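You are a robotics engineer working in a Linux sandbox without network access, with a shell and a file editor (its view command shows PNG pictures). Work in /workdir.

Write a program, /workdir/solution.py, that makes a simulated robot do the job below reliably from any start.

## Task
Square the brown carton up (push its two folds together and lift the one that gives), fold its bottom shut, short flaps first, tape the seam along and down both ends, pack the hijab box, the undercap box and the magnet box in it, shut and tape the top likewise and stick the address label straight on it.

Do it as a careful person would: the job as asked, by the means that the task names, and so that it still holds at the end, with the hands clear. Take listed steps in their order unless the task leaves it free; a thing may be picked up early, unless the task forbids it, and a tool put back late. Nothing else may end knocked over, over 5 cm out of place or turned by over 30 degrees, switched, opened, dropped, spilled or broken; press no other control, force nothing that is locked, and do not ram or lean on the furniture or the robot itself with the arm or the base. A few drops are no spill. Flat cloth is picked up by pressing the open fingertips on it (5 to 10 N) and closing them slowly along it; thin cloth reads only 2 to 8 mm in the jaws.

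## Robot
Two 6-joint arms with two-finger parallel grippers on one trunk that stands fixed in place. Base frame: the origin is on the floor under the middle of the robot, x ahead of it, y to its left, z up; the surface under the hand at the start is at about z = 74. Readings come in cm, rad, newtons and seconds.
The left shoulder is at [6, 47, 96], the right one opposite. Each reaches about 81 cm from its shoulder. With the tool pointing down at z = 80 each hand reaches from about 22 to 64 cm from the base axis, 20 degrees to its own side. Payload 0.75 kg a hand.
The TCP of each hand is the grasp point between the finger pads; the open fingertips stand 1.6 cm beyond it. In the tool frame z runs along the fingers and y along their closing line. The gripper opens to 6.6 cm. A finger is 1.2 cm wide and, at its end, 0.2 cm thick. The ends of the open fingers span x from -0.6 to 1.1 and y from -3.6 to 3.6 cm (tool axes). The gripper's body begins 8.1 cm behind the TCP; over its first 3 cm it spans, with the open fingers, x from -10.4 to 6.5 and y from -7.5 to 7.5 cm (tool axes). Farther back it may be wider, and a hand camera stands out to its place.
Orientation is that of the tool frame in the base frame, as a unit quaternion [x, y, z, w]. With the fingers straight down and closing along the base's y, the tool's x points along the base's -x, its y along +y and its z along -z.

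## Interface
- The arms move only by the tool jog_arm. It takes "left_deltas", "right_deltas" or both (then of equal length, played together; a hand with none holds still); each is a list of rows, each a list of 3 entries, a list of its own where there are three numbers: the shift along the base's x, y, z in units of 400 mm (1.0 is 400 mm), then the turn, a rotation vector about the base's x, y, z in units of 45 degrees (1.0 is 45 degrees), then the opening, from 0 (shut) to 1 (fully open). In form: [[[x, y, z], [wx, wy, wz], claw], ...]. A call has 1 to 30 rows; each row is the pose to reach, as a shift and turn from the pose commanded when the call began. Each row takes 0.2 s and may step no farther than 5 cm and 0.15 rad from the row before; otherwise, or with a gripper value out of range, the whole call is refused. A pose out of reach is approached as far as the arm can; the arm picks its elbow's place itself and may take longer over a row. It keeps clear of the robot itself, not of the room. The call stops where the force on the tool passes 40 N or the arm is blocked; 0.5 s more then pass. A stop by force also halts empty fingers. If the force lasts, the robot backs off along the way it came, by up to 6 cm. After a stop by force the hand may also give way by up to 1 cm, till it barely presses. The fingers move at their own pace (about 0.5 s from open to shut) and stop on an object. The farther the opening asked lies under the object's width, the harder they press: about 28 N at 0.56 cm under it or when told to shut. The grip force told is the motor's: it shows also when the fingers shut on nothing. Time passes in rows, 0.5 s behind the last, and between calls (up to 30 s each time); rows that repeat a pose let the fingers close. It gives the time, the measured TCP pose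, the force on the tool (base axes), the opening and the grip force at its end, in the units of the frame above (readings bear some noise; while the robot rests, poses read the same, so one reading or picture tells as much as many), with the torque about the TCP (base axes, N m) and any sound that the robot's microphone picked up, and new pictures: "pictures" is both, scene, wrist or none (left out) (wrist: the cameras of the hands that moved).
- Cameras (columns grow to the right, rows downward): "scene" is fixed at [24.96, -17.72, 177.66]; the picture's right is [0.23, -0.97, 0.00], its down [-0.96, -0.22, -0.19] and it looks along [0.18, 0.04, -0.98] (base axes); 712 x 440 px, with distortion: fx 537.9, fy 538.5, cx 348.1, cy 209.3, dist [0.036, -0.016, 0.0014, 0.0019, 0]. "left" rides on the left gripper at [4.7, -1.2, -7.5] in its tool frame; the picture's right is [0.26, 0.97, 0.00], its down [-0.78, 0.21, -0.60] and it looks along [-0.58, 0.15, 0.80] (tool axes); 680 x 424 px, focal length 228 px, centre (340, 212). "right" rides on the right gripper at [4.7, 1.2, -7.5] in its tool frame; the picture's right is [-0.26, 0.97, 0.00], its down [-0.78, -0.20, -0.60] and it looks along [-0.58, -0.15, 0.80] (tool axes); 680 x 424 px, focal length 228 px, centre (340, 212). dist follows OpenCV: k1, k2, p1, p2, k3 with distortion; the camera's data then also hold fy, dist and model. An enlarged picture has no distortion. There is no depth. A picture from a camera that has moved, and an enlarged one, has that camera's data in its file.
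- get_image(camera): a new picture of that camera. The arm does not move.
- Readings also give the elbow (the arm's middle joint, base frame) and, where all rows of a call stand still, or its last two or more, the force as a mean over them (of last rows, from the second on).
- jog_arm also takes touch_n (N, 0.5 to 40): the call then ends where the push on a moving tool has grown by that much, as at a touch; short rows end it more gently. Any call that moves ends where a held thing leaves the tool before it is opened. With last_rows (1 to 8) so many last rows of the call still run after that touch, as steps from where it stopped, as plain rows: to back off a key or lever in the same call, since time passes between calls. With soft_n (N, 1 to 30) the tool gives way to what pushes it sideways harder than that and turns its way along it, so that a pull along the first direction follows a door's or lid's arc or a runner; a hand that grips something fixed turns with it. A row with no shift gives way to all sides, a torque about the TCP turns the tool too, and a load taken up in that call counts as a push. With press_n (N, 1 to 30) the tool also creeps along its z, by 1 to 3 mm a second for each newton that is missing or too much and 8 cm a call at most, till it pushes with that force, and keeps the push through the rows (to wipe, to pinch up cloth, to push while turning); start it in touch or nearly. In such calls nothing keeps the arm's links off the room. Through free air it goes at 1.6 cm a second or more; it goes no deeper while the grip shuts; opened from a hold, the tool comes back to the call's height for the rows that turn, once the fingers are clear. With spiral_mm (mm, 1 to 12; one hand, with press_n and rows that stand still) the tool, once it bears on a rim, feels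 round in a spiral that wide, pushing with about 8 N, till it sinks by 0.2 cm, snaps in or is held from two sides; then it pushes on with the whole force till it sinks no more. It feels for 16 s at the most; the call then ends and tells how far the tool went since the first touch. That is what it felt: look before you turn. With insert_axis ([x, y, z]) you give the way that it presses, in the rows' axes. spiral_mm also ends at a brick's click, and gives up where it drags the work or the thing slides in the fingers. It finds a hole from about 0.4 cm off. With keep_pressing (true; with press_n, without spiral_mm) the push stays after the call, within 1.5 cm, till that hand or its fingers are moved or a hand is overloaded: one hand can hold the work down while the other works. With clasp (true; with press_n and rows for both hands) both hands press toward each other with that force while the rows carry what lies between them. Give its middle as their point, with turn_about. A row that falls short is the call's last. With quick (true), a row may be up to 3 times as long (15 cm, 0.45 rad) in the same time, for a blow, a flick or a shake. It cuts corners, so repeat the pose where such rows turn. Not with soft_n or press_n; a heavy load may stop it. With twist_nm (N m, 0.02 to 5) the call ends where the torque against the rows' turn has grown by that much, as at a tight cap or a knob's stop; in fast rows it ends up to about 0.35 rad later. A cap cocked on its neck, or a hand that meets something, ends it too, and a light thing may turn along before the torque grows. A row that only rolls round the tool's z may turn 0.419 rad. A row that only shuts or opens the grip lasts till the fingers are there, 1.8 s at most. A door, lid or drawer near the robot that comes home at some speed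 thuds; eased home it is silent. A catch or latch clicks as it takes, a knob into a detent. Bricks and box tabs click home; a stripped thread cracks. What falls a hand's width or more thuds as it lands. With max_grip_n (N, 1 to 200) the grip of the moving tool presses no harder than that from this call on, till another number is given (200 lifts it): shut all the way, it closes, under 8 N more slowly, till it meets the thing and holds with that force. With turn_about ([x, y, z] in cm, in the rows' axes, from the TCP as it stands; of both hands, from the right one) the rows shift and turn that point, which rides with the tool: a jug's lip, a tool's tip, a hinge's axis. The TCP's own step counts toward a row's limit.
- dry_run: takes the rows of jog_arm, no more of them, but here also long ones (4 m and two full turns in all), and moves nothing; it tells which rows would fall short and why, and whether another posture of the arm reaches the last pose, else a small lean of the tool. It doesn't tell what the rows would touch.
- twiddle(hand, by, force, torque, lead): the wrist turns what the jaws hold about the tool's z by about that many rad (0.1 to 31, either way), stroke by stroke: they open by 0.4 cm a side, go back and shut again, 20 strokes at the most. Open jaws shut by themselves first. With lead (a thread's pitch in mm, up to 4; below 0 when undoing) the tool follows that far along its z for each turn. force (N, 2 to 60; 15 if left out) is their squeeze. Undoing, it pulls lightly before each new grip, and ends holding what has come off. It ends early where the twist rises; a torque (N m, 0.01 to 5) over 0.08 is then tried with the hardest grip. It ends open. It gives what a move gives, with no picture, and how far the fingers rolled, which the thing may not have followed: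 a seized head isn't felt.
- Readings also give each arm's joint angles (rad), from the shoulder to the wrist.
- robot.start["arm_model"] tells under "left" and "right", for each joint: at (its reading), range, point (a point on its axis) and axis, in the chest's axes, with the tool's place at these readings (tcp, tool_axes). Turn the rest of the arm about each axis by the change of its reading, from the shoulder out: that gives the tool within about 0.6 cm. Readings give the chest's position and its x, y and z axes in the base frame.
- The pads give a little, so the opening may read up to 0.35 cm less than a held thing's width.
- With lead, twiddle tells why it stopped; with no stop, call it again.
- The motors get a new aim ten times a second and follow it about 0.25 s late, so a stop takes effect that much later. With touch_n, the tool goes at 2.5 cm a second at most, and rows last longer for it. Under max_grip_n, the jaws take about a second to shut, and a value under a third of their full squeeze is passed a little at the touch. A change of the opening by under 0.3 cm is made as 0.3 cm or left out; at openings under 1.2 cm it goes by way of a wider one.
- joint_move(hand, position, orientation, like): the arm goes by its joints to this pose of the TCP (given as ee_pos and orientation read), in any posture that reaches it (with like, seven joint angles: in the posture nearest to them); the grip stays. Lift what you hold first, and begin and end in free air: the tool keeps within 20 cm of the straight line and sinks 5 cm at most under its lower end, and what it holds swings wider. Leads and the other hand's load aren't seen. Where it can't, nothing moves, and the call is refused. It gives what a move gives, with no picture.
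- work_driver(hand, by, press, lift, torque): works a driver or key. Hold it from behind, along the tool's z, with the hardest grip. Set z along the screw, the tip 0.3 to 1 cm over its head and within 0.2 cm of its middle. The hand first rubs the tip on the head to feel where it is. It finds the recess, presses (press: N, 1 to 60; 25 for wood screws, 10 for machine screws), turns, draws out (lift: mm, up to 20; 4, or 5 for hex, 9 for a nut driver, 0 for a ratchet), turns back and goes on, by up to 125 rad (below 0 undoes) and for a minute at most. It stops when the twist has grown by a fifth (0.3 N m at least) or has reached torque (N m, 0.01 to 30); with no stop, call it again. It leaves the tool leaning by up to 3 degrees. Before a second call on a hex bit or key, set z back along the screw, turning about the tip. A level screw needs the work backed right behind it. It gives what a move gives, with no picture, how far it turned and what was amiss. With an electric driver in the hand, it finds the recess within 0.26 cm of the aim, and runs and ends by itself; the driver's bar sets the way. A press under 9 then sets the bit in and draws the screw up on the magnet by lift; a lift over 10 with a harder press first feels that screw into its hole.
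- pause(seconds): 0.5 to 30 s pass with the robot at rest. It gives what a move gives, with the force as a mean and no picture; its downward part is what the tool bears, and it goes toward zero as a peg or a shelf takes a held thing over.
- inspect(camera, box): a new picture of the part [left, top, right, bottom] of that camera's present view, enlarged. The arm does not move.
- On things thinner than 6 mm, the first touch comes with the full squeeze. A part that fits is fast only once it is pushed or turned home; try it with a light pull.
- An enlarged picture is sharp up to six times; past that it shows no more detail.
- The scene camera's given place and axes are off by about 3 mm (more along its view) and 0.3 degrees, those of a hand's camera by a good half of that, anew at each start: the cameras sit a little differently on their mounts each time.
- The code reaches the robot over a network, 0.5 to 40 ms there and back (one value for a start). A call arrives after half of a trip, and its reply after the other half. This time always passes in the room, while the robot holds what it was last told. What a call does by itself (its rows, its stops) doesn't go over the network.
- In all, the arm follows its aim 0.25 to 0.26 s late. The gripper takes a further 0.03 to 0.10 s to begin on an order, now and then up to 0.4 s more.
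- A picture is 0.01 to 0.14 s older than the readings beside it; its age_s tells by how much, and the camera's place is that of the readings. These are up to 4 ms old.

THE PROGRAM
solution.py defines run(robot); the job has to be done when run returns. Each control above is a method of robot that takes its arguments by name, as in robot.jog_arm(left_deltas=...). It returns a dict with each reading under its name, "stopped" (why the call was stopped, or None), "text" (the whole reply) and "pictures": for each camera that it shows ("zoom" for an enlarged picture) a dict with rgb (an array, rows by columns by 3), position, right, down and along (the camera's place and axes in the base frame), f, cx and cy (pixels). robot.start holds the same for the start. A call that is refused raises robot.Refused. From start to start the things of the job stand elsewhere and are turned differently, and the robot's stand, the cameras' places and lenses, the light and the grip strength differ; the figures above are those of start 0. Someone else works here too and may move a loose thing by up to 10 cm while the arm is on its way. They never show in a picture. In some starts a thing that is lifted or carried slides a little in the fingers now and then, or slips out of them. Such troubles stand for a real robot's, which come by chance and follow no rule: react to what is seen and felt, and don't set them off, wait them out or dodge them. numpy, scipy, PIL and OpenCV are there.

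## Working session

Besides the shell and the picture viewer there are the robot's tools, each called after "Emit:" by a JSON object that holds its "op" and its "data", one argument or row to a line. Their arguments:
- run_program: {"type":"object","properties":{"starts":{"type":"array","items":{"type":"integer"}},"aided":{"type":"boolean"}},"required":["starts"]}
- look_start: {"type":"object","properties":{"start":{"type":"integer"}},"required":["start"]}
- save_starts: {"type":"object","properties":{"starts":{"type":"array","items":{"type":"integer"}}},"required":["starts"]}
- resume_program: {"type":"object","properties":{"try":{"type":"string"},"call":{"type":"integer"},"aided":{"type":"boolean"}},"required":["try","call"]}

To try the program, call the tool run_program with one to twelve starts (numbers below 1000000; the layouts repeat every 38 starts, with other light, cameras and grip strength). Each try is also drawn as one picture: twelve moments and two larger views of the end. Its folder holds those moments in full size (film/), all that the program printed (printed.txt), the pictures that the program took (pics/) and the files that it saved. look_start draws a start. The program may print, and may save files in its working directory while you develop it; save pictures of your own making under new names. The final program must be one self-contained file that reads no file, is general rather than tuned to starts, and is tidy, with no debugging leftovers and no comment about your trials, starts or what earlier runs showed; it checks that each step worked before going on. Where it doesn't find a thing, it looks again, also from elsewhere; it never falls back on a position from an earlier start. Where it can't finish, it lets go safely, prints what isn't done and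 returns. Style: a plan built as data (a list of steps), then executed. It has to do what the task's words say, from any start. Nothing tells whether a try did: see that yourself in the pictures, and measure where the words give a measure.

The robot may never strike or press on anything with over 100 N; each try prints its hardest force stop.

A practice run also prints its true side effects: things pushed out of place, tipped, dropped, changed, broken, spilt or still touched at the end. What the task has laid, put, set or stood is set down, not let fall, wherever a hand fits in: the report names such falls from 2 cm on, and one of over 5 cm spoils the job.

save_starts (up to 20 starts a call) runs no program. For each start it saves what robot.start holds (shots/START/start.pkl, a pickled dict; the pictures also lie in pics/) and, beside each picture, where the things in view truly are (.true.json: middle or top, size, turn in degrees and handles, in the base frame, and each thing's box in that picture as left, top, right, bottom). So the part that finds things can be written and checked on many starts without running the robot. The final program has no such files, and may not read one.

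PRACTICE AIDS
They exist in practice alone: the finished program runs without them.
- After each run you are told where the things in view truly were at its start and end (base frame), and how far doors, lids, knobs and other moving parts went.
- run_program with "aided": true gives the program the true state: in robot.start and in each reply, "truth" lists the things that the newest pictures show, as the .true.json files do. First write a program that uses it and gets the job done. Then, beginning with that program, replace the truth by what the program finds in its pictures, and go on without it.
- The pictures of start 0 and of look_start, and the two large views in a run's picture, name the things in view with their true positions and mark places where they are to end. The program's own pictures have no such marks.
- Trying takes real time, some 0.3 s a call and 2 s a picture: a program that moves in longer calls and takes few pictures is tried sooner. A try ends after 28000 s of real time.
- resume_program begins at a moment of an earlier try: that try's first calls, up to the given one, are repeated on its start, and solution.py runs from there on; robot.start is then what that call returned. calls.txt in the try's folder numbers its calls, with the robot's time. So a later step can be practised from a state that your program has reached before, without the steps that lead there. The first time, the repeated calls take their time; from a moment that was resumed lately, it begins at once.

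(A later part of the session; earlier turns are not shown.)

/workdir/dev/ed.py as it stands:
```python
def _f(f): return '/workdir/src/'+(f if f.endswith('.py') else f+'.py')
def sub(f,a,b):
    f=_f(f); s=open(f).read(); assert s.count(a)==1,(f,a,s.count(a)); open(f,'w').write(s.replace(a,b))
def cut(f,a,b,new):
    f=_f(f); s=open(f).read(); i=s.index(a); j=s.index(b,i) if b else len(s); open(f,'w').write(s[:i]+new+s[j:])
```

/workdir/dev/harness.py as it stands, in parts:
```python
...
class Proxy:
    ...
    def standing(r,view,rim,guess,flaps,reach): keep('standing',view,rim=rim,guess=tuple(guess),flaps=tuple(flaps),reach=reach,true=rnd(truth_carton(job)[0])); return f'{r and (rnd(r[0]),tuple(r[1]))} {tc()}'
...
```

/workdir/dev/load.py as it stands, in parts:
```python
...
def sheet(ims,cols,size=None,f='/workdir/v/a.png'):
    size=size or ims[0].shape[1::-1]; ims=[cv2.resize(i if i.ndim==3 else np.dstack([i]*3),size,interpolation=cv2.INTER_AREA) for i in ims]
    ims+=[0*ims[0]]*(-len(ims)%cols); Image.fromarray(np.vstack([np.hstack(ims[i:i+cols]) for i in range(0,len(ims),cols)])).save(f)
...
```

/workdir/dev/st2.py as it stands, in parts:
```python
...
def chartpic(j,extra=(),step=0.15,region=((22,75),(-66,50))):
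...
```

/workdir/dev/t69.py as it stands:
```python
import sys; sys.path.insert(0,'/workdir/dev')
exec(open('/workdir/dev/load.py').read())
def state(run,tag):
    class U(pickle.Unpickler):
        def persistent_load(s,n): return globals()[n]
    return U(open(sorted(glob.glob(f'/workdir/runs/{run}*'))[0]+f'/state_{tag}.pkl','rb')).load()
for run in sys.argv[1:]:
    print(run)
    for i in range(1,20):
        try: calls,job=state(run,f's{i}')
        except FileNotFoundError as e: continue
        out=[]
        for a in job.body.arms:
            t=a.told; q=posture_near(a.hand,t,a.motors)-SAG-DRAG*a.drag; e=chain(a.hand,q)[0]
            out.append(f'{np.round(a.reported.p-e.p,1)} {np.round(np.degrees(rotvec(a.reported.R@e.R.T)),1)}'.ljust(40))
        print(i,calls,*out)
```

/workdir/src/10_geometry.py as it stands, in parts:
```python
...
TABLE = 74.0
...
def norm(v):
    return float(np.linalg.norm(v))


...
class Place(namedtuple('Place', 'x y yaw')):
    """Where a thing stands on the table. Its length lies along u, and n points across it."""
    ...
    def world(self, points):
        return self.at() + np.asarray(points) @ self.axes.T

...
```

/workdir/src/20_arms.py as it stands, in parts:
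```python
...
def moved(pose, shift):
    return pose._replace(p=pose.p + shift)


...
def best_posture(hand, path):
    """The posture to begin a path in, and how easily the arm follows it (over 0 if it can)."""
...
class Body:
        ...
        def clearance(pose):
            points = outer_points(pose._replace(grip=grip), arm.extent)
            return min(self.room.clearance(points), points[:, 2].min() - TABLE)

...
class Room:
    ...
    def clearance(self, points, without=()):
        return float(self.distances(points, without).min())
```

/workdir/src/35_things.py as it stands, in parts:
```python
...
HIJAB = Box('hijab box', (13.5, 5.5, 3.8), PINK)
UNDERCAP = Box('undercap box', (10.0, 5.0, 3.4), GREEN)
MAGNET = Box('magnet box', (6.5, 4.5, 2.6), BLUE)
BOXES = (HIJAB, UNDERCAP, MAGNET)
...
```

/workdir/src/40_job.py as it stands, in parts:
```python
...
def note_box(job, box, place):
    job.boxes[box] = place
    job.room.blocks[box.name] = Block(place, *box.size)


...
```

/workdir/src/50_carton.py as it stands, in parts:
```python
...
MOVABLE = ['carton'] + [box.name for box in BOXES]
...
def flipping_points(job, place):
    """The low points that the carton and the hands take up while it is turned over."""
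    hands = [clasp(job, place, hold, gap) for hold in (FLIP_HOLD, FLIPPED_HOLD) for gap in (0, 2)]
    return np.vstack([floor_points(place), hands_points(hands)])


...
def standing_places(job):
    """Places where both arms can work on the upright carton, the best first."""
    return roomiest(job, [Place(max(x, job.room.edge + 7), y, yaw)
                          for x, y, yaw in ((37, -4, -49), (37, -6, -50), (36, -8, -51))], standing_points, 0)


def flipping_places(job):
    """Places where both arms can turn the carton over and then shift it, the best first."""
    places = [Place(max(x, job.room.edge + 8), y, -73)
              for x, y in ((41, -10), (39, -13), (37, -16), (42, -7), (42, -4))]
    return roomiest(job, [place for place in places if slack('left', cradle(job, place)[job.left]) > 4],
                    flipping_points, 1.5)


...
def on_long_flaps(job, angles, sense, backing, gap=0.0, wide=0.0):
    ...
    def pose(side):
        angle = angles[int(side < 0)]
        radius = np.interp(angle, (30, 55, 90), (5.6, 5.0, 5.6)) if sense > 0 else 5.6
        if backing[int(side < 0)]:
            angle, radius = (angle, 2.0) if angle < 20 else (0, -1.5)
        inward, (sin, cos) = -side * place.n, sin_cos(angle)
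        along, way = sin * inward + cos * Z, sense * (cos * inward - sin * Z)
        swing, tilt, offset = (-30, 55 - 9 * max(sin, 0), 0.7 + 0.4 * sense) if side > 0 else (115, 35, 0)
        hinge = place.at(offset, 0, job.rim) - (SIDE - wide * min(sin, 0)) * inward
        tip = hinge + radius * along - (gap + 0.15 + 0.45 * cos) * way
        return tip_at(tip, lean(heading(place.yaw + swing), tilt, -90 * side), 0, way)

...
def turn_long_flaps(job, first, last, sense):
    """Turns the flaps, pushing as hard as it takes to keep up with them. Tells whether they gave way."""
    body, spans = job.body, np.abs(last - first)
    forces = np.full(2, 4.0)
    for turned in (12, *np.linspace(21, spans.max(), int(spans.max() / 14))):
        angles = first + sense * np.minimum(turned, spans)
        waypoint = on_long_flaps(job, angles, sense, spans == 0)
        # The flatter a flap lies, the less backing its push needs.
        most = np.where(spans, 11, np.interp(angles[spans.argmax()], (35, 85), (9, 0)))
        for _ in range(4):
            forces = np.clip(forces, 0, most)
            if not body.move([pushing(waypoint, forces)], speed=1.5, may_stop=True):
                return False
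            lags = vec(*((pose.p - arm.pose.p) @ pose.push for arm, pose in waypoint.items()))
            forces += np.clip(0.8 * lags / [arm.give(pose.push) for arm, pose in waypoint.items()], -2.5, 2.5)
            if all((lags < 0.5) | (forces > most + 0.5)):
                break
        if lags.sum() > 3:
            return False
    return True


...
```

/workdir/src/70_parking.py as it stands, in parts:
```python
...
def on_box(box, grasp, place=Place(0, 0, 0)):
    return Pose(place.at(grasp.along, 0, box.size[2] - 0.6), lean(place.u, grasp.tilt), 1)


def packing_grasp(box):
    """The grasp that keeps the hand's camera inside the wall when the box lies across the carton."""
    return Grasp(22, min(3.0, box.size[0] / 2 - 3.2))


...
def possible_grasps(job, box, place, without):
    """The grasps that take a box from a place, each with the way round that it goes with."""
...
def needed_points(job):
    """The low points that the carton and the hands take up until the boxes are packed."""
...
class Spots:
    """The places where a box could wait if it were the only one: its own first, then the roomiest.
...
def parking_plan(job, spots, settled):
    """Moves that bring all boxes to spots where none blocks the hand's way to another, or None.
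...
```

Emit:
{"op": "resume_program", "data": {
  "try": "163_start37",
  "call": 257,
  "aided": true
}}

```text
start 37: the program ran to its end; ended at 564 s after 40 calls; force stops 0; side effects: none; picture: runs/169_start37/film.png
truly, at the start (base frame, cm): brown carton middle [43.5, -29.9, 74.2], turned -102.0 degrees; hijab box middle [40.3, -1.4, 75.9], turned 91.0 degrees; brown carton inside top [39.2, -29.0, 81.8], turned -102.0 degrees; undercap box middle [32.6, 12.5, 75.7], turned -27.0 degrees; magnet box middle [52.2, 20.3, 75.3], turned -4.0 degrees; address label middle [54.3, 2.0, 81.5], turned -71.0 degrees; rung bracket middle [32.5, 25.5, 76.1], turned -94.0 degrees; rung bracket middle [38.3, 25.5, 76.1], turned -90.0 degrees; label feeder middle [56.8, 2.8, 77.7], turned -71.0 degrees; rung bracket middle [44.1, 25.5, 76.1], turned -86.0 degrees; brown carton left bottom flap middle [36.0, -24.7, 74.8], turned to 0.0 degrees (shut 90.0, open 0.0); rung bracket middle [49.9, 25.5, 76.1], turned -94.0 degrees; brown carton front bottom flap middle [34.9, -28.1, 74.2], turned to 0.0 degrees (shut 90.0, open 0.0); brown carton left wall middle [44.3, -26.5, 74.8], turned to 2.0 degrees (shut 90.0, open 0.0); rung middle [46.5, 30.7, 75.9], turned 0.0 degrees; brown carton back bottom flap middle [31.7, -42.8, 75.1], turned to 0.0 degrees (shut 90.0, open 0.0)
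truly, at the end (base frame, cm): brown carton middle [30.3, -11.8, 86.6], turned -53.0 degrees; hijab box middle [43.9, 19.1, 75.9], turned -150.0 degrees; brown carton inside top [36.4, -7.2, 91.1], turned -53.0 degrees; undercap box middle [57.2, 16.9, 75.7], turned 104.0 degrees; magnet box middle [50.3, 13.1, 75.3], turned -60.0 degrees; address label middle [54.4, 2.0, 81.5], turned -71.0 degrees; brown carton front bottom flap middle [32.7, -10.0, 94.1], turned to 51.8 degrees (shut 90.0, open 0.0); brown carton right bottom flap middle [40.6, -12.9, 91.3], turned to 89.8 degrees (shut 90.0, open 0.0); brown carton right wall middle [43.1, -15.9, 86.6], turned to 91.9 degrees (shut 90.0, open 0.0); rung bracket middle [32.5, 25.5, 76.1], turned -94.0 degrees; rung bracket middle [38.3, 25.5, 76.1], turned -90.0 degrees; rung middle [46.5, 35.5, 75.9], turned 0.0 degrees; rung middle [46.5, 40.3, 75.9], turned 0.0 degrees; rung middle [46.5, 30.7, 75.9], turned 0.0 degrees; rung bracket middle [44.1, 25.5, 76.1], turned -86.0 degrees; brown carton back bottom flap middle [39.8, -4.0, 94.0], turned to 52.8 degrees (shut 90.0, open 0.0)
truly, parts that move: brown carton left bottom flap turns from 90 (shut) to 0 (open) degrees: 0 at the start, 0 to 90 on the way, 89.5 at the end; brown carton front bottom flap turns from 90 (shut) to 0 (open) degrees: 0 at the start, -1.4 to 88.2 on the way, 51.8 at the end; brown carton left wall turns from 90 (shut) to 0 (open) degrees: 2 at the start, 2 to 92.4 on the way, 91.9 at the end; brown carton back bottom flap turns from 90 (shut) to 0 (open) degrees: 0 at the start, -1.4 to 90.3 on the way, 52.8 at the end; brown carton right bottom flap turns from 90 (shut) to 0 (open) degrees: 90 at the start, 89.8 to 90 on the way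, 89.8 at the end; brown carton right wall turns from 90 (shut) to 0 (open) degrees: 92 at the start, 90.9 to 92.4 on the way, 91.9 at the end; brown carton back wall turns from 90 (shut) to 0 (open) degrees: 88 at the start, 87.6 to 89.1 on the way, 88.1 at the end; brown carton front top flap turns from 90 (shut) to 0 (open) degrees: 1 at the start, -0.6 to 2 on the way, -0.6 at the end
```

```bash
cd /workdir; ./lg 169 170
```

```text
/workdir/runs/169_start37
>> 5 fold the long bottom flaps call 257 t=492
   stand ([37.1 -6.8 -51.8] (0 85 0 85 0)) TRUE [36.6 -7.3 -53] {fbf: -1 rbf: 90 rw: 92} (86.6 90)
   confirm [-0.1 0.1 0] -3 0.59 0.59
   at 261 l [1.1 11.8 23.2] lag [-0 0 0] p [0 0 0] F [1.2 -0.4 -2.8] r [-0.2 -11.9 19.7] lag [0.2 0.1 -0.1] p [0 0 0] F [-4.9 10.1 -14.8]
   at 262 l [1.1 11.8 23.2] lag [-0 0 0.1] p [0 0 0] F [0.5 -0.4 -2] r [-0.1 -11.9 19.6] lag [0.1 0.1 0] p [0 0 0] F [-5.1 10 -14.5]
   at 263 l [1 8.9 22.6] lag [0.1 -0.3 0.6] p [0 0 0] F [-0.8 0.3 0.2] r [0.4 -8.7 19.5] lag [-0.4 0.1 0.1] p [0 0 0] F [-1.9 5.2 -6.2]
   at 264 l [0.7 7.5 22.6] lag [0.4 -0.4 0.6] p [0 -3.9 -0.8] F [-5.1 4.8 5.3] r [0.4 -8.2 19.6] lag [-0.4 -0.1 0.1] p [-0 4 0] F [-1.5 0.4 -5.5]
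   at 265 l [0.7 7.2 22.6] lag [0.4 -1 0.5] p [-0 -4 -1.5] F [-6 5.7 5.8] r [0.4 -8.1 19.6] lag [-0.4 -0.2 0.1] p [0 3.4 0] F [-1.4 0.9 -5.2]
   at 266 l [0.8 7 22.7] lag [0.3 -0.8 0.4] p [-0 -4.8 -1.8] F [-4.9 6.2 5.9] r [0.4 -8.1 19.6] lag [-0.4 -0.2 0.1] p [-0 2.5 0] F [-1.7 2.9 -7]
   at 267 l [0.8 6.4 22.9] lag [0.3 -0.2 0.2] p [-0 -5.5 -2.1] F [-5.1 6.1 5.2] r [0.4 -8.1 19.6] lag [-0.4 -0.2 0.1] p [-0 1.7 0] F [-1.7 3.7 -7]
   at 268 l [0.7 5.3 22.2] lag [0.4 -0.3 0.3] p [0 -4.9 -3.4] F [-8.2 6.3 9.7] r [0.4 -8.3 19.5] lag [-0.4 -0 0.1] p [-0 0.9 0] F [0.2 -2.2 1.2]
   at 269 l [0.8 4.9 21] lag [0.3 -0.7 0.4] p [-0 -4.1 -4.6] F [-8.7 5.8 9] r [0.3 -8.3 19.5] lag [-0.3 -0 0.1] p [0 0.7 0] F [0 -1.7 0.7]
   at 270 l [0.7 3.9 19.9] lag [0.4 -0.6 0.4] p [0 -3 -5.8] F [-7.5 4.5 8.2] r [0.4 -8.3 19.5] lag [-0.4 -0 0.2] p [0 0.5 0] F [-0.4 0.1 -1.3]
   at 271 l [0.7 3.4 18.5] lag [0.4 -0.8 0.6] p [0 -1.5 -6.2] F [-3.9 2.8 5.8] r [0.4 -8.3 19.5] lag [-0.4 -0 0.2] p [0 0.3 0] F [-1.1 2.3 -4.9]
   at 272 l [0.7 3.2 17.5] lag [0.4 -1.1 0.3] p [0 -0 -5.3] F [-4.8 1.8 4.4] r [0.4 -8.3 19.5] lag [-0.4 -0 0.2] p [0 0 0] F [-0.2 -0.3 -1.8]
   at 274 l [1 8 28.6] lag [0.1 -0.2 1.1] p [0 0 0] F [2.9 -0.1 -1.4] r [0.4 -8.2 19.5] lag [-0.4 -0.1 0.1] p [0 0 0] F [0.7 -2.7 1.4]
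   at 275 l [0.9 8.1 29] lag [0.2 -0.3 0.6] p [0 0 0] F [-0.7 0.2 -0.5] r [0.5 -9.6 25.7] lag [-0.5 -0.2 -0] p [0 0 0] F [0.3 -0.5 -0.3]
   stand ([37 -6.7 -51.6] (np.float64(0) 90 np.float64(50) 90 0)) TRUE [36.5 -7.1 -52] {fbf: 2 rbf: 90 rw: 92 bbf: 53} (86.6 90)
   confirm [0.5 0.2 0] -1 0.6 0.62
   at 280 l [1.1 11.7 16.3] lag [-0 0.1 -0.1] p [0 0 0] F [1.5 -0.6 -3.1] r [-0 -11.7 23.3] lag [0 -0.1 -0] p [0 0 0] F [0.9 -2.7 2.4]
   at 281 l [1.1 11.8 16.2] lag [-0 -0 -0] p [0 0 0] F [2 -0.4 -1.7] r [-0 -11.7 23.2] lag [0 -0.1 0.1] p [0 0 0] F [1.3 -3.8 4.7]
   at 282 l [0.8 8.8 15.7] lag [0.3 -0.2 0.5] p [0 0 0] F [0.8 -0.2 -1.9] r [0 -8.8 22.8] lag [-0 0.2 0.4] p [0 0 0] F [-1.2 3.3 -4.9]
   at 283 l [0.9 8.4 15.8] lag [0.2 -0.1 0.3] p [-0 -4 0] F [-0.1 3.9 1.9] r [0.2 -7.3 23] lag [-0.2 0.1 0.2] p [0 3.9 -0.8] F [-2 3.3 -9.1]
   at 284 l [0.9 8.7 15.8] lag [0.2 -0.4 0.3] p [-0 -4.1 0] F [0 4.5 2.2] r [-0.1 -6.5 22.7] lag [0.1 0.3 0.4] p [0 4.4 -1.7] F [-3.2 4.9 -12.1]
   at 285 l [0.8 9.8 15.7] lag [0.3 -1.5 0.4] p [-0 -4.5 0] F [-4.2 6.6 4.1] r [-0.3 -5.5 22] lag [0.3 0.5 0.5] p [0 4.8 -3.3] F [-4.5 7 -13.6]
   at 286 l [0.8 9.8 15.7] lag [0.3 -1.5 0.4] p [-0 -6.1 0] F [-5 8.4 5.8] r [-0.2 -5.3 21.9] lag [0.2 0.3 0.5] p [0 6 -4.2] F [-3.4 2.7 -8]
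   at 287 l [0.7 9.7 15.8] lag [0.4 -1.4 0.4] p [0 -7.7 0] F [-6.7 9.9 6.1] r [-0.2 -5.3 21.9] lag [0.2 0.3 0.5] p [0 5.5 -3.8] F [-3.3 3 -8.1]
   at 288 l [0.7 8.5 15.7] lag [0.4 -0.2 0.4] p [0 -9 0] F [-5.5 9.7 5.6] r [-0.2 -5.3 21.9] lag [0.2 0.3 0.5] p [0 4.9 -3.4] F [-3.3 3.7 -7.9]
   at 289 l [0.6 8.3 15.7] lag [0.5 -0 0.4] p [-0 -6.6 0] F [-6.6 7 5.5] r [-0.3 -4.7 20.9] lag [0.3 0.6 0.5] p [0 3.5 -4] F [-2.3 0.8 -6.1]
   at 290 l [0.7 8.2 15.8] lag [0.4 0.1 0.4] p [-0 -4.1 0] F [-2.2 3.9 2.4] r [-0.2 -4 19.7] lag [0.2 0.6 0.7] p [0 2.5 -4.7] F [-2.4 3 -6.3]
   at 291 l [0.8 8 15.7] lag [0.3 0.3 0.4] p [-0 -1.6 0] F [-0.5 1 1.3] r [-0.3 -3 18.7] lag [0.3 0.5 0.5] p [-0 0.7 -2.8] F [-2 3.4 -6.5]
   at 292 l [0.8 8.5 15.7] lag [0.3 -0.2 0.4] p [0 0 0] F [0.3 -0.1 0.6] r [-0.3 -2.3 17.7] lag [0.3 0.2 0.1] p [0 0 -0.6] F [-1.9 4.1 -6.9]
   at 294 l [0.8 10 21.3] lag [0.3 -0.2 0.8] p [0 0 0] F [-1.9 0.1 0.3] r [-0.3 -2.2 17.7] lag [0.3 0.1 0.1] p [0 0 -0.6] F [-2 4.4 -6.7]
   at 295 l [0.8 10.1 21.5] lag [0.3 -0.3 0.6] p [0 0 0] F [-1 0.1 -0.7] r [-0.1 -7.8 29.2] lag [0.1 0.1 0.4] p [0 0 0] F [-1.3 3.1 -5.1]
   stand ([36.8 -6.8 -52.1] (np.float64(50) 90 np.float64(50) 90 0)) TRUE [36.3 -7.3 -53] {fbf: 52 rbf: 90 rw: 92 bbf: 53} (86.6 90)
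>> 6 tape the bottom call 297 t=564
```

```bash
cd /workdir; cd dev; python - <<'E'
from ed import *
sub('50_carton',"np.interp(angle, (30, 55, 90), (5.6, 5.0, 5.6))","np.interp(angle, (-20, 0, 35, 55, 90), (5.6, 5.9, 5.9, 5.1, 5.6))")
sub('50_carton',"(35, 85), (9, 0)))\n        for _ in range(4):","(35, 50, 85), (11, 6.5, 0)))\n        for _ in range(5):")
E
cd ..; ./lg 163_start24 220 | head -20; ./lg 163_start12 220 | head -16; sed -n '/^def choose_parking/,$p' src/75_boxes.py; cat dev/t31.py
```

```text
/workdir/runs/163_start24
>> 0 find the things call 0 t=0
   flat [50.3 -20.7 -85.5] TRUE [50.6 -21.2 -86]
>> 1 move the boxes out of the way call 63 t=93
   find_boxes h [46.6 -1.3 169.4] T ([47 -1.5 75.9] -10) u [32.5 -1.2 -171.9] T ([32.8 -1.4 75.7] 8) m [33.4 8.3 66.5] T ([33.7 8.2 75.3] -114)
XX call 70 Trouble(there is no room for the boxes beside the carton) choose_parking:2617 < g:2975 < make_room:2639
   find_boxes h [46.6 -1.3 169.4] T ([47 -1.5 75.9] -10) u [32.5 -1.2 -171.9] T ([32.8 -1.4 75.7] 8) m [33.4 8.3 66.5] T ([33.7 8.2 75.3] -114)
XX call 76 Trouble(there is no room for the boxes beside the carton) choose_parking:2617 < g:2975 < make_room:2639
   find_boxes h [46.6 -1.3 169.4] T ([47 -1.5 75.9] -10) u [32.5 -1.2 -171.9] T ([32.8 -1.4 75.7] 8) m [33.4 8.3 66.5] T ([33.7 8.2 75.3] -114)
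XX call 82 Trouble(there is no room for the boxes beside the carton) choose_parking:2617 < g:2975 < make_room:2639
   find_boxes h [46.7 -1.3 169.4] T ([47 -1.5 75.9] -10) u [32.5 -1.2 -171.9] T ([32.8 -1.4 75.7] 8) m [33.4 8.3 66] T ([33.7 8.2 75.3] -114)
XX call 88 Trouble(there is no room for the boxes beside the carton) choose_parking:2617 < g:2975 < make_room:2639
   find_boxes h [46.6 -1.3 169.4] T ([47 -1.5 75.9] -10) u [32.5 -1.2 -171.9] T ([32.8 -1.4 75.7] 8) m [33.4 8.3 66.5] T ([33.7 8.2 75.3] -114)
XX call 94 Trouble(there is no room for the boxes beside the carton) choose_parking:2617 < g:2975 < make_room:2639
   find_boxes h [46.7 -1.3 169.4] T ([47 -1.5 75.9] -10) u [32.5 -1.2 -171.9] T ([32.8 -1.4 75.7] 8) m [33.4 8.3 66] T ([33.7 8.2 75.3] -114)
XX call 100 Trouble(there is no room for the boxes beside the carton) choose_parking:2617 < g:2975 < make_room:2639
END [move the boxes out of the way] 301
/workdir/runs/163_start12
>> 0 find the things call 0 t=0
   flat [43.2 -14.1 -113.2] TRUE [42.6 -14 -113]
>> 1 move the boxes out of the way call 71 t=126
   find_boxes h [35.8 9.5 -155.4] T ([35.5 9.5 75.9] 24) u [37.2 24.5 86.5] T ([36.9 24.4 75.7] -94) m [55.7 6.4 86.1] T ([55.3 6.1 75.3] -96)
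   nudge_box left tip [55.8 6 76.6] shift [-9.4 -3.4 0] press 6 end [46.3 2.9 86.1] z [3.1 -2.6 -9.1]
   find_boxes h [35.8 9.5 -155.5] T ([35.5 9.5 75.9] 24) u [37.2 24.5 86.5] T ([36.9 24.4 75.7] -94) m [45.9 2.5 86.1] T ([45.5 2.4 75.3] -96)
XX call 92 Trouble(there is no room for the boxes beside the carton) choose_parking:2617 < g:2975 < make_room:2639
   find_boxes h [35.9 9.5 -155.2] T ([35.5 9.5 75.9] 24) u [37.2 24.6 86.9] T ([36.9 24.4 75.7] -94) m [45.9 2.5 85.6] T ([45.5 2.4 75.3] -96)
XX call 100 Trouble(there is no room for the boxes beside the carton) choose_parking:2617 < g:2975 < make_room:2639
   find_boxes h [35.8 9.5 -155.3] T ([35.5 9.5 75.9] 24) u [37.2 24.6 86.4] T ([36.9 24.4 75.7] -94) m [45.9 2.5 86.1] T ([45.5 2.4 75.3] -96)
XX call 108 Trouble(there is no room for the boxes beside the carton) choose_parking:2617 < g:2975 < make_room:2639
   find_boxes h [35.8 9.5 -155.2] T ([35.5 9.5 75.9] 24) u [37.2 24.5 86.5] T ([36.9 24.4 75.7] -94) m [45.9 2.5 86.1] T ([45.5 2.4 75.3] -96)
XX call 116 Trouble(there is no room for the boxes beside the carton) choose_parking:2617 < g:2975 < make_room:2639
   find_boxes h [35.9 9.5 -155.4] T ([35.5 9.5 75.9] 24) u [37.2 24.6 86.6] T ([36.9 24.4 75.7] -94) m [45.9 2.5 86.1] T ([45.5 2.4 75.3] -96)
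XX call 124 Trouble(there is no room for the boxes beside the carton) choose_parking:2617 < g:2975 < make_room:2639
def choose_parking(job, boxes):
    """Chooses the places for the work on the carton. Gives the moves of boxes that they call for."""
    standing = [job.standing] if job.rim else standing_places(job)
    flipping = [job.flipping] if job.rim == UPRIGHT else flipping_places(job)
    for margin, job.flipping, job.standing in itertools.product((1, 0), flipping, standing):
        moves = parking_plan(job, {box: Spots(job, box, margin) for box in boxes}, {})
        if moves is not None:
            return moves
    raise Trouble('there is no room for the boxes beside the carton')


def boxes_stayed(job):
    """Looks for the boxes, and tells whether they are where they were left, out of the way."""
    noted, needed = dict(job.boxes), needed_points(job)
    find_boxes(job)
    return all(job.boxes[box].near(place, 2, 20) and block_distance(job.room.blocks[box.name], needed).min() > 0.2
               for box, place in noted.items())


def make_room(job):
    """Brings the boxes out of the way of the work on the carton, and within reach to be packed."""
    find_boxes(job)
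    for _ in range(7):
        stuck = [box for box, place in job.boxes.items()
                 if not any(possible_grasps(job, box, place, MOVABLE[1:]))]
        nudging = next(filter(None, (nudging_plan(job, box) for box in stuck)), None)
        if nudging:
            nudge_box(job, *nudging)
            find_boxes(job)
            continue
        moves = choose_parking(job, [box for box in job.boxes if box not in stuck])
        for box, grasp, start, goal in moves:
            take_box(job, box, grasp, start)
            set_box_down(job, goal)
        if (not moves or boxes_stayed(job)) and not stuck:
            return
    raise Trouble('a box is out of reach')


def keep_room(job):
    if not boxes_stayed(job):
        make_room(job)


def packing_path(job, box, hold, level):
    """The held box's way down into the middle of the carton, where it lies across it.

    The hand leans as far as it must to reach, so that the box lands on its near lower edge.
    """
    place, half = job.carton, box.size[1] / 2

    def pose(way, up):
        for angle in range(0, 41):
            axes = turn(-place.n, angle) @ way.axes
            edge = place.at(-half + 0.22 * min(max(angle - 17, 0), up * 3), 0, level + up)
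            leaning = holding_at(hold, edge + half * turn(-place.n, angle) @ place.u, axes)
            if slack('left', leaning) > 3.6:
                break
        return leaning

    paths = [[pose(way, up) for up in np.linspace(20 - level, 0, 9)]
             for way in place._replace(yaw=place.yaw - 90).both_ways()]
    paths.sort(key=lambda path: abs(path[-1].R[:, 2] @ place.u))
    return max(paths, key=lambda path: min(-0.02, best_posture('left', path)[1]))


def pack(job, box):
    """Lays a box across the middle of the carton, on the boxes that are in it."""
    body, arm, grasp = job.body, job.left, packing_grasp(box)
    level = FLOOR + sum(other.size[2] for other in BOXES if other not in job.boxes)
    shift_carton(job, job.standing, 2.5, 7)
    for _ in range(2):
        find_box(job, box)
        ways = [way for way in job.boxes[box].both_ways()
                if can_reach(job, on_box(box, grasp, way), [box.name], 0.1)]
        if ways:
            break
        make_room(job)
    else:
        raise Trouble(f'the hand cannot take the {box.name} to pack it')
    take_box(job, box, grasp, ways[0])
    body.reach(arm, *packing_path(job, box, job.held.hold, level))
    confirm_carton(job)
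    hold = hold_now(job)
    if not same_hold(hold, job.held.hold, 1.8, 15):
        raise Trouble(f'the {box.name} has slid in the fingers')
    path = packing_path(job, box, hold, level)
    body.go(arm, *path[:3], speed=1.5)
    body.settle(arm, times=2)
    body.go(arm, *path[3:], moved(path[-1], -0.4 * Z), speed=0.8)
    let_go(job)
    body.go(arm, *path[-2::-1], speed=1.5)
    across = job.carton._replace(yaw=job.carton.yaw + 90)
    seen, _ = job.find(f'{box.name} in the carton', lambda view: fit_box(view, box, across, 3, 15, level),
                       across.at(up=level), 12)
    log('   packed', rnd(job.carton.local(seen.at())), round(seen.yaw - across.yaw))
    del job.boxes[box]
from load import *
import time
EDGE={1:30,15:30,29:30,31:30,26:35}
def mock(s):
    j=Job.__new__(Job); j.room=Room(); j.left,j.right='left','right'; j.boxes={}; j.body=type('B',(),{'arms':[type('A',(),{'hand':h}) for h in('left','right')]}); j.rim=None; j.room.edge=EDGE.get(s,25); [j.room.blocks.pop(k) for k in Room.UNSEEN]
    T=things(s); D={t['name']:t for t in T}; P=lambda t:Place(*t['centre'][:2],t['yaw'])
    if 'brown carton' in D: j.carton=P(D['brown carton'])
    else: j.carton=fit_flat_carton(View(pic(tucked().get(s) or f'/workdir/shots/{s}/pics/000_scene.png')),Place(42,-14,-90),16,42)
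    j.room.blocks['carton']=Block(j.carton.shifted(WIDTH/2),LENGTH+WIDTH,2*TUBE,1.3)
    l=P(D['address label']); j.label=l._replace(yaw=wrap(l.yaw+90,180))
    j.room.blocks['feeder']=Block(j.label.shifted(2.6),12,12,FEEDER_HEIGHT); j.room.blocks['label']=Block(j.label,*LABEL_SIZE,FEEDER_HEIGHT)
    g=json.load(open('/workdir/dev/guns.json'))[str(s)]
    if g: j.gun=Place(*g); note_gun(j)
    for b in BOXES: note_box(j,b,P(D[b.name]))
    by=next((t['centre'][1] for t in T if 'bracket' in t['name']),36)
    c=j.room.cells(); low=(c[...,1]>by-1.2)&(c[...,0]>j.room.edge+5)&(c[...,0]<j.room.edge+40)
    j.room.chart(low,c[...,0]>70,~low&(c[...,0]>j.room.edge))
    return j
def outline_(im,place,l,w,col,P): cv2.polylines(im,[np.array([P(p) for p in place.world(slab((-l/2,l/2),(-w/2,w/2),0))])],True,col,1,cv2.LINE_AA)
if __name__=='__main__':
  ims=[]
  for s in (map(int,sys.argv[1:]) if sys.argv[1:] else range(38)):
    t0=time.time(); j=mock(s); j.squaring=squaring_place(j); o=f'{s:2} sq {j.squaring.y} '
    first=dict(j.boxes)
    for k in range(5):
      stuck=[b for b in BOXES if not any(possible_grasps(j,b,j.boxes[b],MOVABLE[1:]))]
      d=next(((b,d) for b in stuck for d in [nudging_plan(j,b)] if d),None)
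      if d: b,(_,p,nu)=d; o+=f'nudge {b.name[0]} {nu.shift[:2].round()} '; note_box(j,b,nu.end); continue
      try: plan=choose_parking(j,[b for b in BOXES if b not in stuck])
      except Trouble: plan=None
      need=needed_points(j); o+=f'| {j.standing.y} {j.flipping.y} of {[p.y for p in flipping_places(j)]}'
      for b,g,w,e in plan or []: note_box(j,b,e); o+=f' {b.name[0]}{g.tilt} '
      if not stuck or not plan: break
    if plan is None or stuck: o+=' STUCK '+str([len(list(possible_grasps(j,b,j.boxes[b],[b.name]))) for b in BOXES])
    im=np.full((180,240,3),255,np.uint8); P=lambda p:(int((50-p[1])*3.5),int((70-p[0])*3.5))
    im[j.room.free[(np.arange(180)[:,None]/-3.5*2+110).astype(int),(np.arange(240)[None]/-3.5*2+270).astype(int)]==0]=200
    for p in need: cv2.circle(im,P(p),1,(255,200,120),-1)
    for b in BOXES: outline_(im,first[b],*b.size[:2],(170,170,170),P)
    print(o,f'{time.time()-t0:.1f}s',flush=True)
    for b,col in zip(BOXES,((255,0,120),(0,160,0),(0,0,255))): outline_(im,j.boxes[b],*b.size[:2],col,P)
    f=j.room.blocks['feeder']; outline_(im,f.place,12,12,(0,0,0),P); cv2.putText(im,str(s),(3,14),0,.5,(0,0,0),1); ims.append(im)
  sheet(ims,7)
```

```bash
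cd /workdir; cat dev/st2.py; cat dev/load.py | head -30; cat > dev/t40.py <<'E'
from st2 import *
import time
for run in sys.argv[1:]:
    j=state(run,'s1')
    if run.endswith('12'): note_box(j,MAGNET,Place(45.9,2.5,86))
    print(run,'edge',j.room.edge,'sq',j.squaring,'label',j.label,[ (b.name[0],np.round(p,1)) for b,p in j.boxes.items()])
    print(' standing',standing_places(j),'flipping',flipping_places(j))
    for margin,j.flipping,j.standing in itertools.product((1,0),flipping_places(j),standing_places(j)):
        t0=time.time(); S={b:Spots(j,b,margin) for b in BOXES}
        print('  ',margin,j.flipping.y,j.standing.y,[len(s.places) for s in S.values()],[len(list(possible_grasps(j,b,j.boxes[b],[b.name]))) for b in BOXES],parking_plan(j,S,{}) is not None,round(time.time()-t0,1))
E
cd dev; python t40.py 163_start24 163_start12
```

```text
import sys; args=sys.argv[1:]; sys.argv=sys.argv[:1]
exec(open('/workdir/dev/t69.py').read())
def chartpic(j,extra=(),step=0.15,region=((22,75),(-66,50))):
    room=j.room; pts=grid(*region,TABLE,step); im=ortho(j.scene,pts).copy()
    for h,c in room.clutter.items():
        d=room.read(c,pts)[::-1,::-1]; im[(d>0.05)&(d<0.25)]=(0,255,255) if h<10 else (255,0,255)
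    f=room.read(room.free,pts)[::-1,::-1]; im[(f>0.4)&(f<0.6)]=(0,160,0)
    for p,col in extra:
        for q in p:
            u,v=int((region[1][1]-q[1])/step),int((region[0][1]-q[0])/step)
            if 0<=u<im.shape[1]-1 and 0<=v<im.shape[0]-1: im[v:v+2,u:u+2]=col
    return im
import glob,pickle,json,sys
import numpy as np
np.set_printoptions(precision=2, suppress=True, linewidth=160)
for _f in sorted(glob.glob('/workdir/src/[0-9]*.py')): exec(compile(open(_f).read(),_f,'exec'))
from PIL import Image
sys.path.insert(0,'/workdir/dev')
from layouts import get,things
def start(s): return pickle.load(open(f'/workdir/shots/{s}/start.pkl','rb'))
def pic(f):
    c=json.load(open(f[:-4]+'.json')); c['rgb']=np.array(Image.open(f).convert('RGB')); return c
def draw(im,view,faces,place,col=(0,255,255),k=1):
    p,_=outline(faces,place.local(view.eye),300)
    for u,v in view.project(place.world(p))*k:
        if 0<=u<im.shape[1]-1 and 0<=v<im.shape[0]-1: im[int(v+.5),int(u+.5)]=col
def sheet(ims,cols,size=None,f='/workdir/v/a.png'):
    size=size or ims[0].shape[1::-1]; ims=[cv2.resize(i if i.ndim==3 else np.dstack([i]*3),size,interpolation=cv2.INTER_AREA) for i in ims]
    ims+=[0*ims[0]]*(-len(ims)%cols); Image.fromarray(np.vstack([np.hstack(ims[i:i+cols]) for i in range(0,len(ims),cols)])).save(f)
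def log(*a): print(*a)
def tucked():
    o={}
    for d in sorted(glob.glob('/workdir/runs/06[79]*')+glob.glob('/workdir/runs/070*')):
        o[int(d.split('start')[1])]=sorted(glob.glob(d+'/pics/*scene.png'))[1]
    return o
def ortho(v,pts): return np.dstack([v.sample(v.rgb[...,k].astype(np.float32),pts) for k in range(3)]).astype(np.uint8)[::-1,::-1]
```

```bash
cd /workdir/dev; cat t69.py; sed -i 's/for run in sys.argv\[1:\]/for run in args/' t40.py; python t40.py 163_start24 163_start12
```

```text
import sys; sys.path.insert(0,'/workdir/dev')
exec(open('/workdir/dev/load.py').read())
def state(run,tag):
    class U(pickle.Unpickler):
        def persistent_load(s,n): return globals()[n]
    return U(open(sorted(glob.glob(f'/workdir/runs/{run}*'))[0]+f'/state_{tag}.pkl','rb')).load()
for run in sys.argv[1:]:
    print(run)
    for i in range(1,20):
        try: calls,job=state(run,f's{i}')
        except FileNotFoundError as e: continue
        out=[]
        for a in job.body.arms:
            t=a.told; q=posture_near(a.hand,t,a.motors)-SAG-DRAG*a.drag; e=chain(a.hand,q)[0]
            out.append(f'{np.round(a.reported.p-e.p,1)} {np.round(np.degrees(rotvec(a.reported.R@e.R.T)),1)}'.ljust(40))
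        print(i,calls,*out)Traceback (most recent call last):
  File "/workdir/dev/t40.py", line 6, in <module>
    print(run,'edge',j.room.edge,'sq',j.squaring,'label',j.label,[ (b.name[0],np.round(p,1)) for b,p in j.boxes.items()])
                     ^^^^^^
AttributeError: 'tuple' object has no attribute 'room'
```

```bash
cd /workdir/dev; sed -i "s/j=state(run,'s1')/j=state(run,'s1')[1]/" t40.py; python t40.py 163_start24 163_start12
```

```text
163_start24 edge 25.0 sq Place(x=40, y=-17, yaw=-90) label Place(x=np.float64(53.30189173789174), y=np.float64(11.281948717948717), yaw=np.float64(22.81573706923521)) [('h', array([ 46.7,  -1.3, 169.6])), ('u', array([  32.5,   -1.2, -171.9])), ('m', array([33.3,  8.3, 66.2]))]
 standing [Place(x=37, y=-4, yaw=-49), Place(x=37, y=-6, yaw=-50), Place(x=36, y=-8, yaw=-51)] flipping [Place(x=41, y=-10, yaw=-73), Place(x=39, y=-13, yaw=-73), Place(x=37, y=-16, yaw=-73), Place(x=42, y=-7, yaw=-73)]
   1 -10 -4 [2, 8, 62] [14, 29, 60] False 2.3
   1 -10 -6 [2, 40, 137] [14, 29, 60] False 2.7
   1 -10 -8 [2, 79, 230] [14, 29, 60] False 3.2
   1 -13 -4 [4, 23, 106] [14, 29, 60] False 3.1
   1 -13 -6 [28, 101, 272] [14, 29, 60] False 4.8
   1 -13 -8 [90, 288, 518] [14, 29, 60] False 4.1
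   1 -16 -4 [4, 51, 217] [14, 29, 60] False 3.9
   1 -16 -6 [63, 236, 510] [14, 29, 60] False 7.7
   1 -16 -8 [241, 574, 897] [14, 29, 60] False 12.5
   1 -7 -4 [0, 1, 38] [14, 29, 60] False 2.0
   1 -7 -6 [0, 4, 62] [14, 29, 60] False 1.9
   1 -7 -8 [0, 4, 83] [14, 29, 60] False 1.9
   0 -10 -4 [3, 37, 127] [14, 29, 60] False 1.8
   0 -10 -6 [5, 90, 232] [14, 29, 60] False 2.2
   0 -10 -8 [5, 131, 342] [14, 29, 60] False 2.6
   0 -13 -4 [18, 85, 272] [14, 29, 60] False 4.8
   0 -13 -6 [94, 271, 543] [14, 29, 60] False 6.8
   0 -13 -8 [162, 487, 805] [14, 29, 60] False 6.3
   0 -16 -4 [28, 160, 415] [14, 29, 60] False 8.6
   0 -16 -6 [173, 498, 852] [14, 29, 60] False 15.1
   0 -16 -8 [381, 864, 1243] [14, 29, 60] False 18.6
   0 -7 -4 [0, 8, 70] [14, 29, 60] False 1.8
   0 -7 -6 [0, 12, 111] [14, 29, 60] False 2.3
   0 -7 -8 [0, 12, 129] [14, 29, 60] False 3.0
163_start12 edge 25.5 sq Place(x=40, y=-8, yaw=-90) label Place(x=np.float64(51.03031635388739), y=np.float64(20.25953887399464), yaw=np.float64(27.463749769430564)) [('h', array([  35.8,    9.5, -155.5])), ('u', array([37.2, 24.6, 86.7])), ('m', array([45.9,  2.5, 86. ]))]
 standing [Place(x=37, y=-4, yaw=-49), Place(x=37, y=-6, yaw=-50), Place(x=36, y=-8, yaw=-51)] flipping [Place(x=42, y=-7, yaw=-73), Place(x=42, y=-4, yaw=-73)]
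   1 -7 -4 [81, 206, 612] [51, 57, 15] False 4.5
   1 -7 -6 [81, 206, 614] [51, 57, 15] False 5.3
   1 -7 -8 [81, 206, 614] [51, 57, 15] False 5.5
   1 -4 -4 [0, 16, 121] [51, 57, 15] False 3.1
   1 -4 -6 [0, 16, 121] [51, 57, 15] False 3.2
   1 -4 -8 [0, 16, 121] [51, 57, 15] False 4.0
   0 -7 -4 [104, 319, 781] [51, 57, 15] False 5.4
   0 -7 -6 [104, 319, 783] [51, 57, 15] False 7.2
   0 -7 -8 [104, 319, 783] [51, 57, 15] False 6.1
   0 -4 -4 [3, 37, 229] [51, 57, 15] False 3.5
   0 -4 -6 [3, 37, 235] [51, 57, 15] False 4.0
   0 -4 -8 [3, 37, 247] [51, 57, 15] False 5.3
```

```bash
cd /workdir/dev; cat > t41.py <<'E'
from st2 import *
ims=[]
for run in args:
    j=state(run,'s1')[1]
    if run.endswith('12'): note_box(j,MAGNET,Place(45.9,2.5,86)); j.flipping=flipping_places(j)[0]
    else: j.flipping=flipping_places(j)[2]
    j.standing=standing_places(j)[-1]
    S={b:Spots(j,b,0) for b in BOXES}
    ex=[(needed_points(j),(255,200,120))]+[(S[b].places,c) for b,c in zip(BOXES[::-1],((0,0,255),(0,200,0),(255,0,120)))]
    ims.append(chartpic(j,ex,0.1,((22,68),(-15,45))))
    for b in BOXES:
        P=S[b].places; print(b.name[0],len(P),'x',P[:,0].min(),P[:,0].max(),'y',P[:,1].min(),P[:,1].max(),'yaws',sorted(set(P[:,2].round().astype(int).tolist())))
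sheet(ims,2)
E
python t41.py 163_start24 163_start12
```

```text
h 381 x 31.5 42.5 y 13.0 19.0 yaws [0, 15, 30, 45, 60, 75, 90, 105, 120, 135, 150, 165, 180, 195, 210, 225, 240, 255, 285, 300, 315, 330, 345]
u 864 x 29.5 43.5 y 13.0 20.0 yaws [0, 15, 30, 45, 60, 75, 90, 105, 120, 135, 150, 165, 180, 195, 210, 225, 240, 255, 270, 285, 300, 315, 330, 345]
m 1243 x 29.5 47.5 y 12.0 21.0 yaws [0, 15, 30, 45, 60, 75, 90, 105, 120, 135, 150, 165, 180, 195, 210, 225, 240, 255, 270, 285, 300, 315, 330, 345]
h 104 x 33.5 38.5 y 23.0 28.0 yaws [0, 15, 30, 120, 135, 150, 165, 180, 195, 210, 300, 315, 330, 345]
u 319 x 29.5 39.5 y 22.0 28.0 yaws [0, 15, 30, 45, 60, 75, 90, 105, 120, 135, 150, 165, 180, 195, 210, 225, 240, 255, 270, 285, 300, 315, 330, 345]
m 783 x 29.5 43.5 y 20.0 28.0 yaws [0, 15, 30, 45, 60, 75, 90, 105, 120, 135, 150, 165, 180, 195, 210, 225, 240, 255, 270, 285, 300, 315, 330, 345]
```

View /workdir/v/a.png

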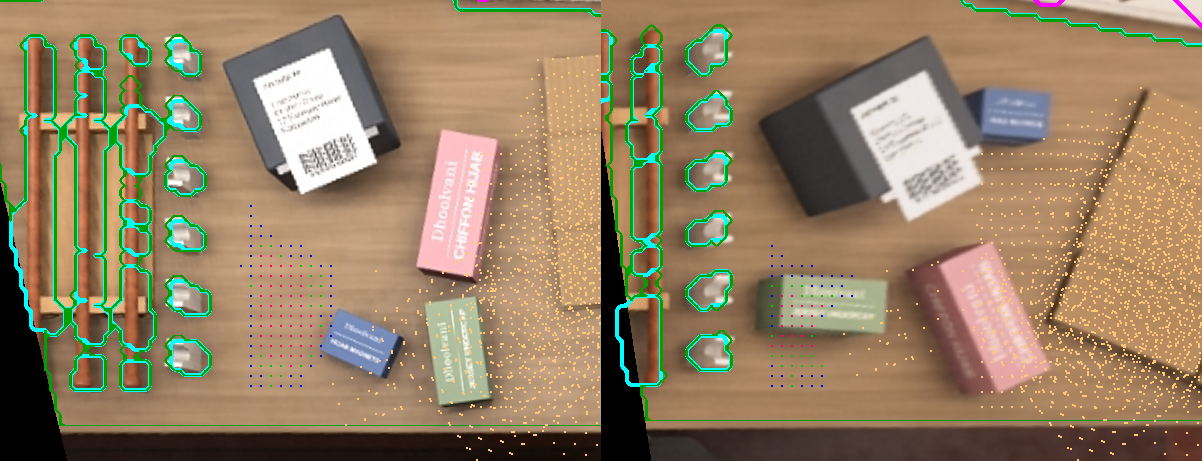

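```bash
cd /workdir/dev; cat > t42.py <<'E'
from st2 import *
import time
def sd(places,size,points):
    # min distance from blocks at places to points
    d=points[None,:,:2]-places[:,None,:2]; s,c=np.sin(np.radians(places[:,2]))[:,None],np.cos(np.radians(places[:,2]))[:,None]
    b=np.stack([np.abs(d[...,0]*c+d[...,1]*s)-size[0]/2,np.abs(-d[...,0]*s+d[...,1]*c)-size[1]/2,np.broadcast_to(points[None,:,2]-TABLE-size[2],d.shape[:2])],-1)
    return (np.linalg.norm(np.maximum(b,0),axis=-1)+np.minimum(b.max(-1),0)).min(1)
for run in args:
    j=state(run,'s1')[1]
    if run.endswith('12'): note_box(j,MAGNET,Place(45.9,2.5,86))
    print([ (p,round(j.room.clearance(flipping_points(j,p),MOVABLE),1)) for p in [Place(max(x, j.room.edge + 8), y, -73) for x, y in ((41, -10), (39, -13), (37, -16), (42, -7), (42, -4))]])
    j.flipping=min(flipping_places(j),key=lambda p:p.y)
    j.standing=standing_places(j)[-1]
    S={b:Spots(j,b,0) for b in BOXES}
    ok={}
    for b in BOXES:
        ok[b]=np.array([best_posture('left',[moved(h,6*Z),h])[1]>0.05 for p in S[b].places for h in [on_box(b,packing_grasp(b),Place(*p))]]); S[b].places=S[b].places[ok[b]]
    print([len(S[b].places) for b in BOXES])
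    def M(a,b):
        out=[]
        for p in S[a].places:
            p=Place(*p); low=S[a].hand[S[a].hand[:,2]<TABLE+5]
            pts=np.vstack([p.world(S[a].body-TABLE*Z),p.world(low-TABLE*Z)])
            out.append(sd(S[b].places,b.size,pts))
        return np.array(out)
    t0=time.time(); HU,HM,UM=M(HIJAB,UNDERCAP),M(HIJAB,MAGNET),M(UNDERCAP,MAGNET); print(time.time()-t0)
    for g in (0.3,0.5,0.7,1.0,1.3):
        n=((HM>g).astype(np.float32)@(UM>g).T.astype(np.float32))*(HU>g)
        print(g,'triples',int(n.sum()),'hijab spots',int((n.sum(1)>0).sum()))
        if n.sum(): last=n
    idx=np.nonzero(last.sum(1))[0]; print(idx[:20],S[HIJAB].places[idx[:8]])
E
python t42.py 163_start24 163_start12
```

```text
[(Place(x=41, y=-10, yaw=-73), 2.0), (Place(x=39, y=-13, yaw=-73), 1.8), (Place(x=37, y=-16, yaw=-73), 1.3), (Place(x=42, y=-7, yaw=-73), 1.4), (Place(x=42, y=-4, yaw=-73), 0.2)]
[332, 752, 1076]
10.887541770935059
0.3 triples 1885 hijab spots 73
0.5 triples 1067 hijab spots 49
0.7 triples 783 hijab spots 37
1.0 triples 256 hijab spots 22
1.3 triples 100 hijab spots 14
[112 114 120 163 208 229 267 268 269 271 278 315 325 330] [[ 39.5  16.   90. ]
 [ 38.5  16.   90. ]
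 [ 39.5  16.  105. ]
 [ 38.5  16.  105. ]
 [ 38.5  15.   75. ]
 [ 39.5  15.  105. ]
 [ 39.5  15.   90. ]
 [ 39.5  16.  300. ]]
[(Place(x=41, y=-10, yaw=-73), 1.1), (Place(x=39, y=-13, yaw=-73), 1.1), (Place(x=37, y=-16, yaw=-73), -0.9), (Place(x=42, y=-7, yaw=-73), 1.8), (Place(x=42, y=-4, yaw=-73), 2.0)]
[78, 230, 610]
1.5526704788208008
0.3 triples 0 hijab spots 0
0.5 triples 0 hijab spots 0
0.7 triples 0 hijab spots 0
1.0 triples 0 hijab spots 0
1.3 triples 0 hijab spots 0Traceback (most recent call last):
  File "/workdir/dev/t42.py", line 31, in <module>
    idx=np.nonzero(last.sum(1))[0]; print(idx[:20],S[HIJAB].places[idx[:8]])
                                                   ~~~~~~~~~~~~~~~^^^^^^^^^
IndexError: index 112 is out of bounds for axis 0 with size 78
```

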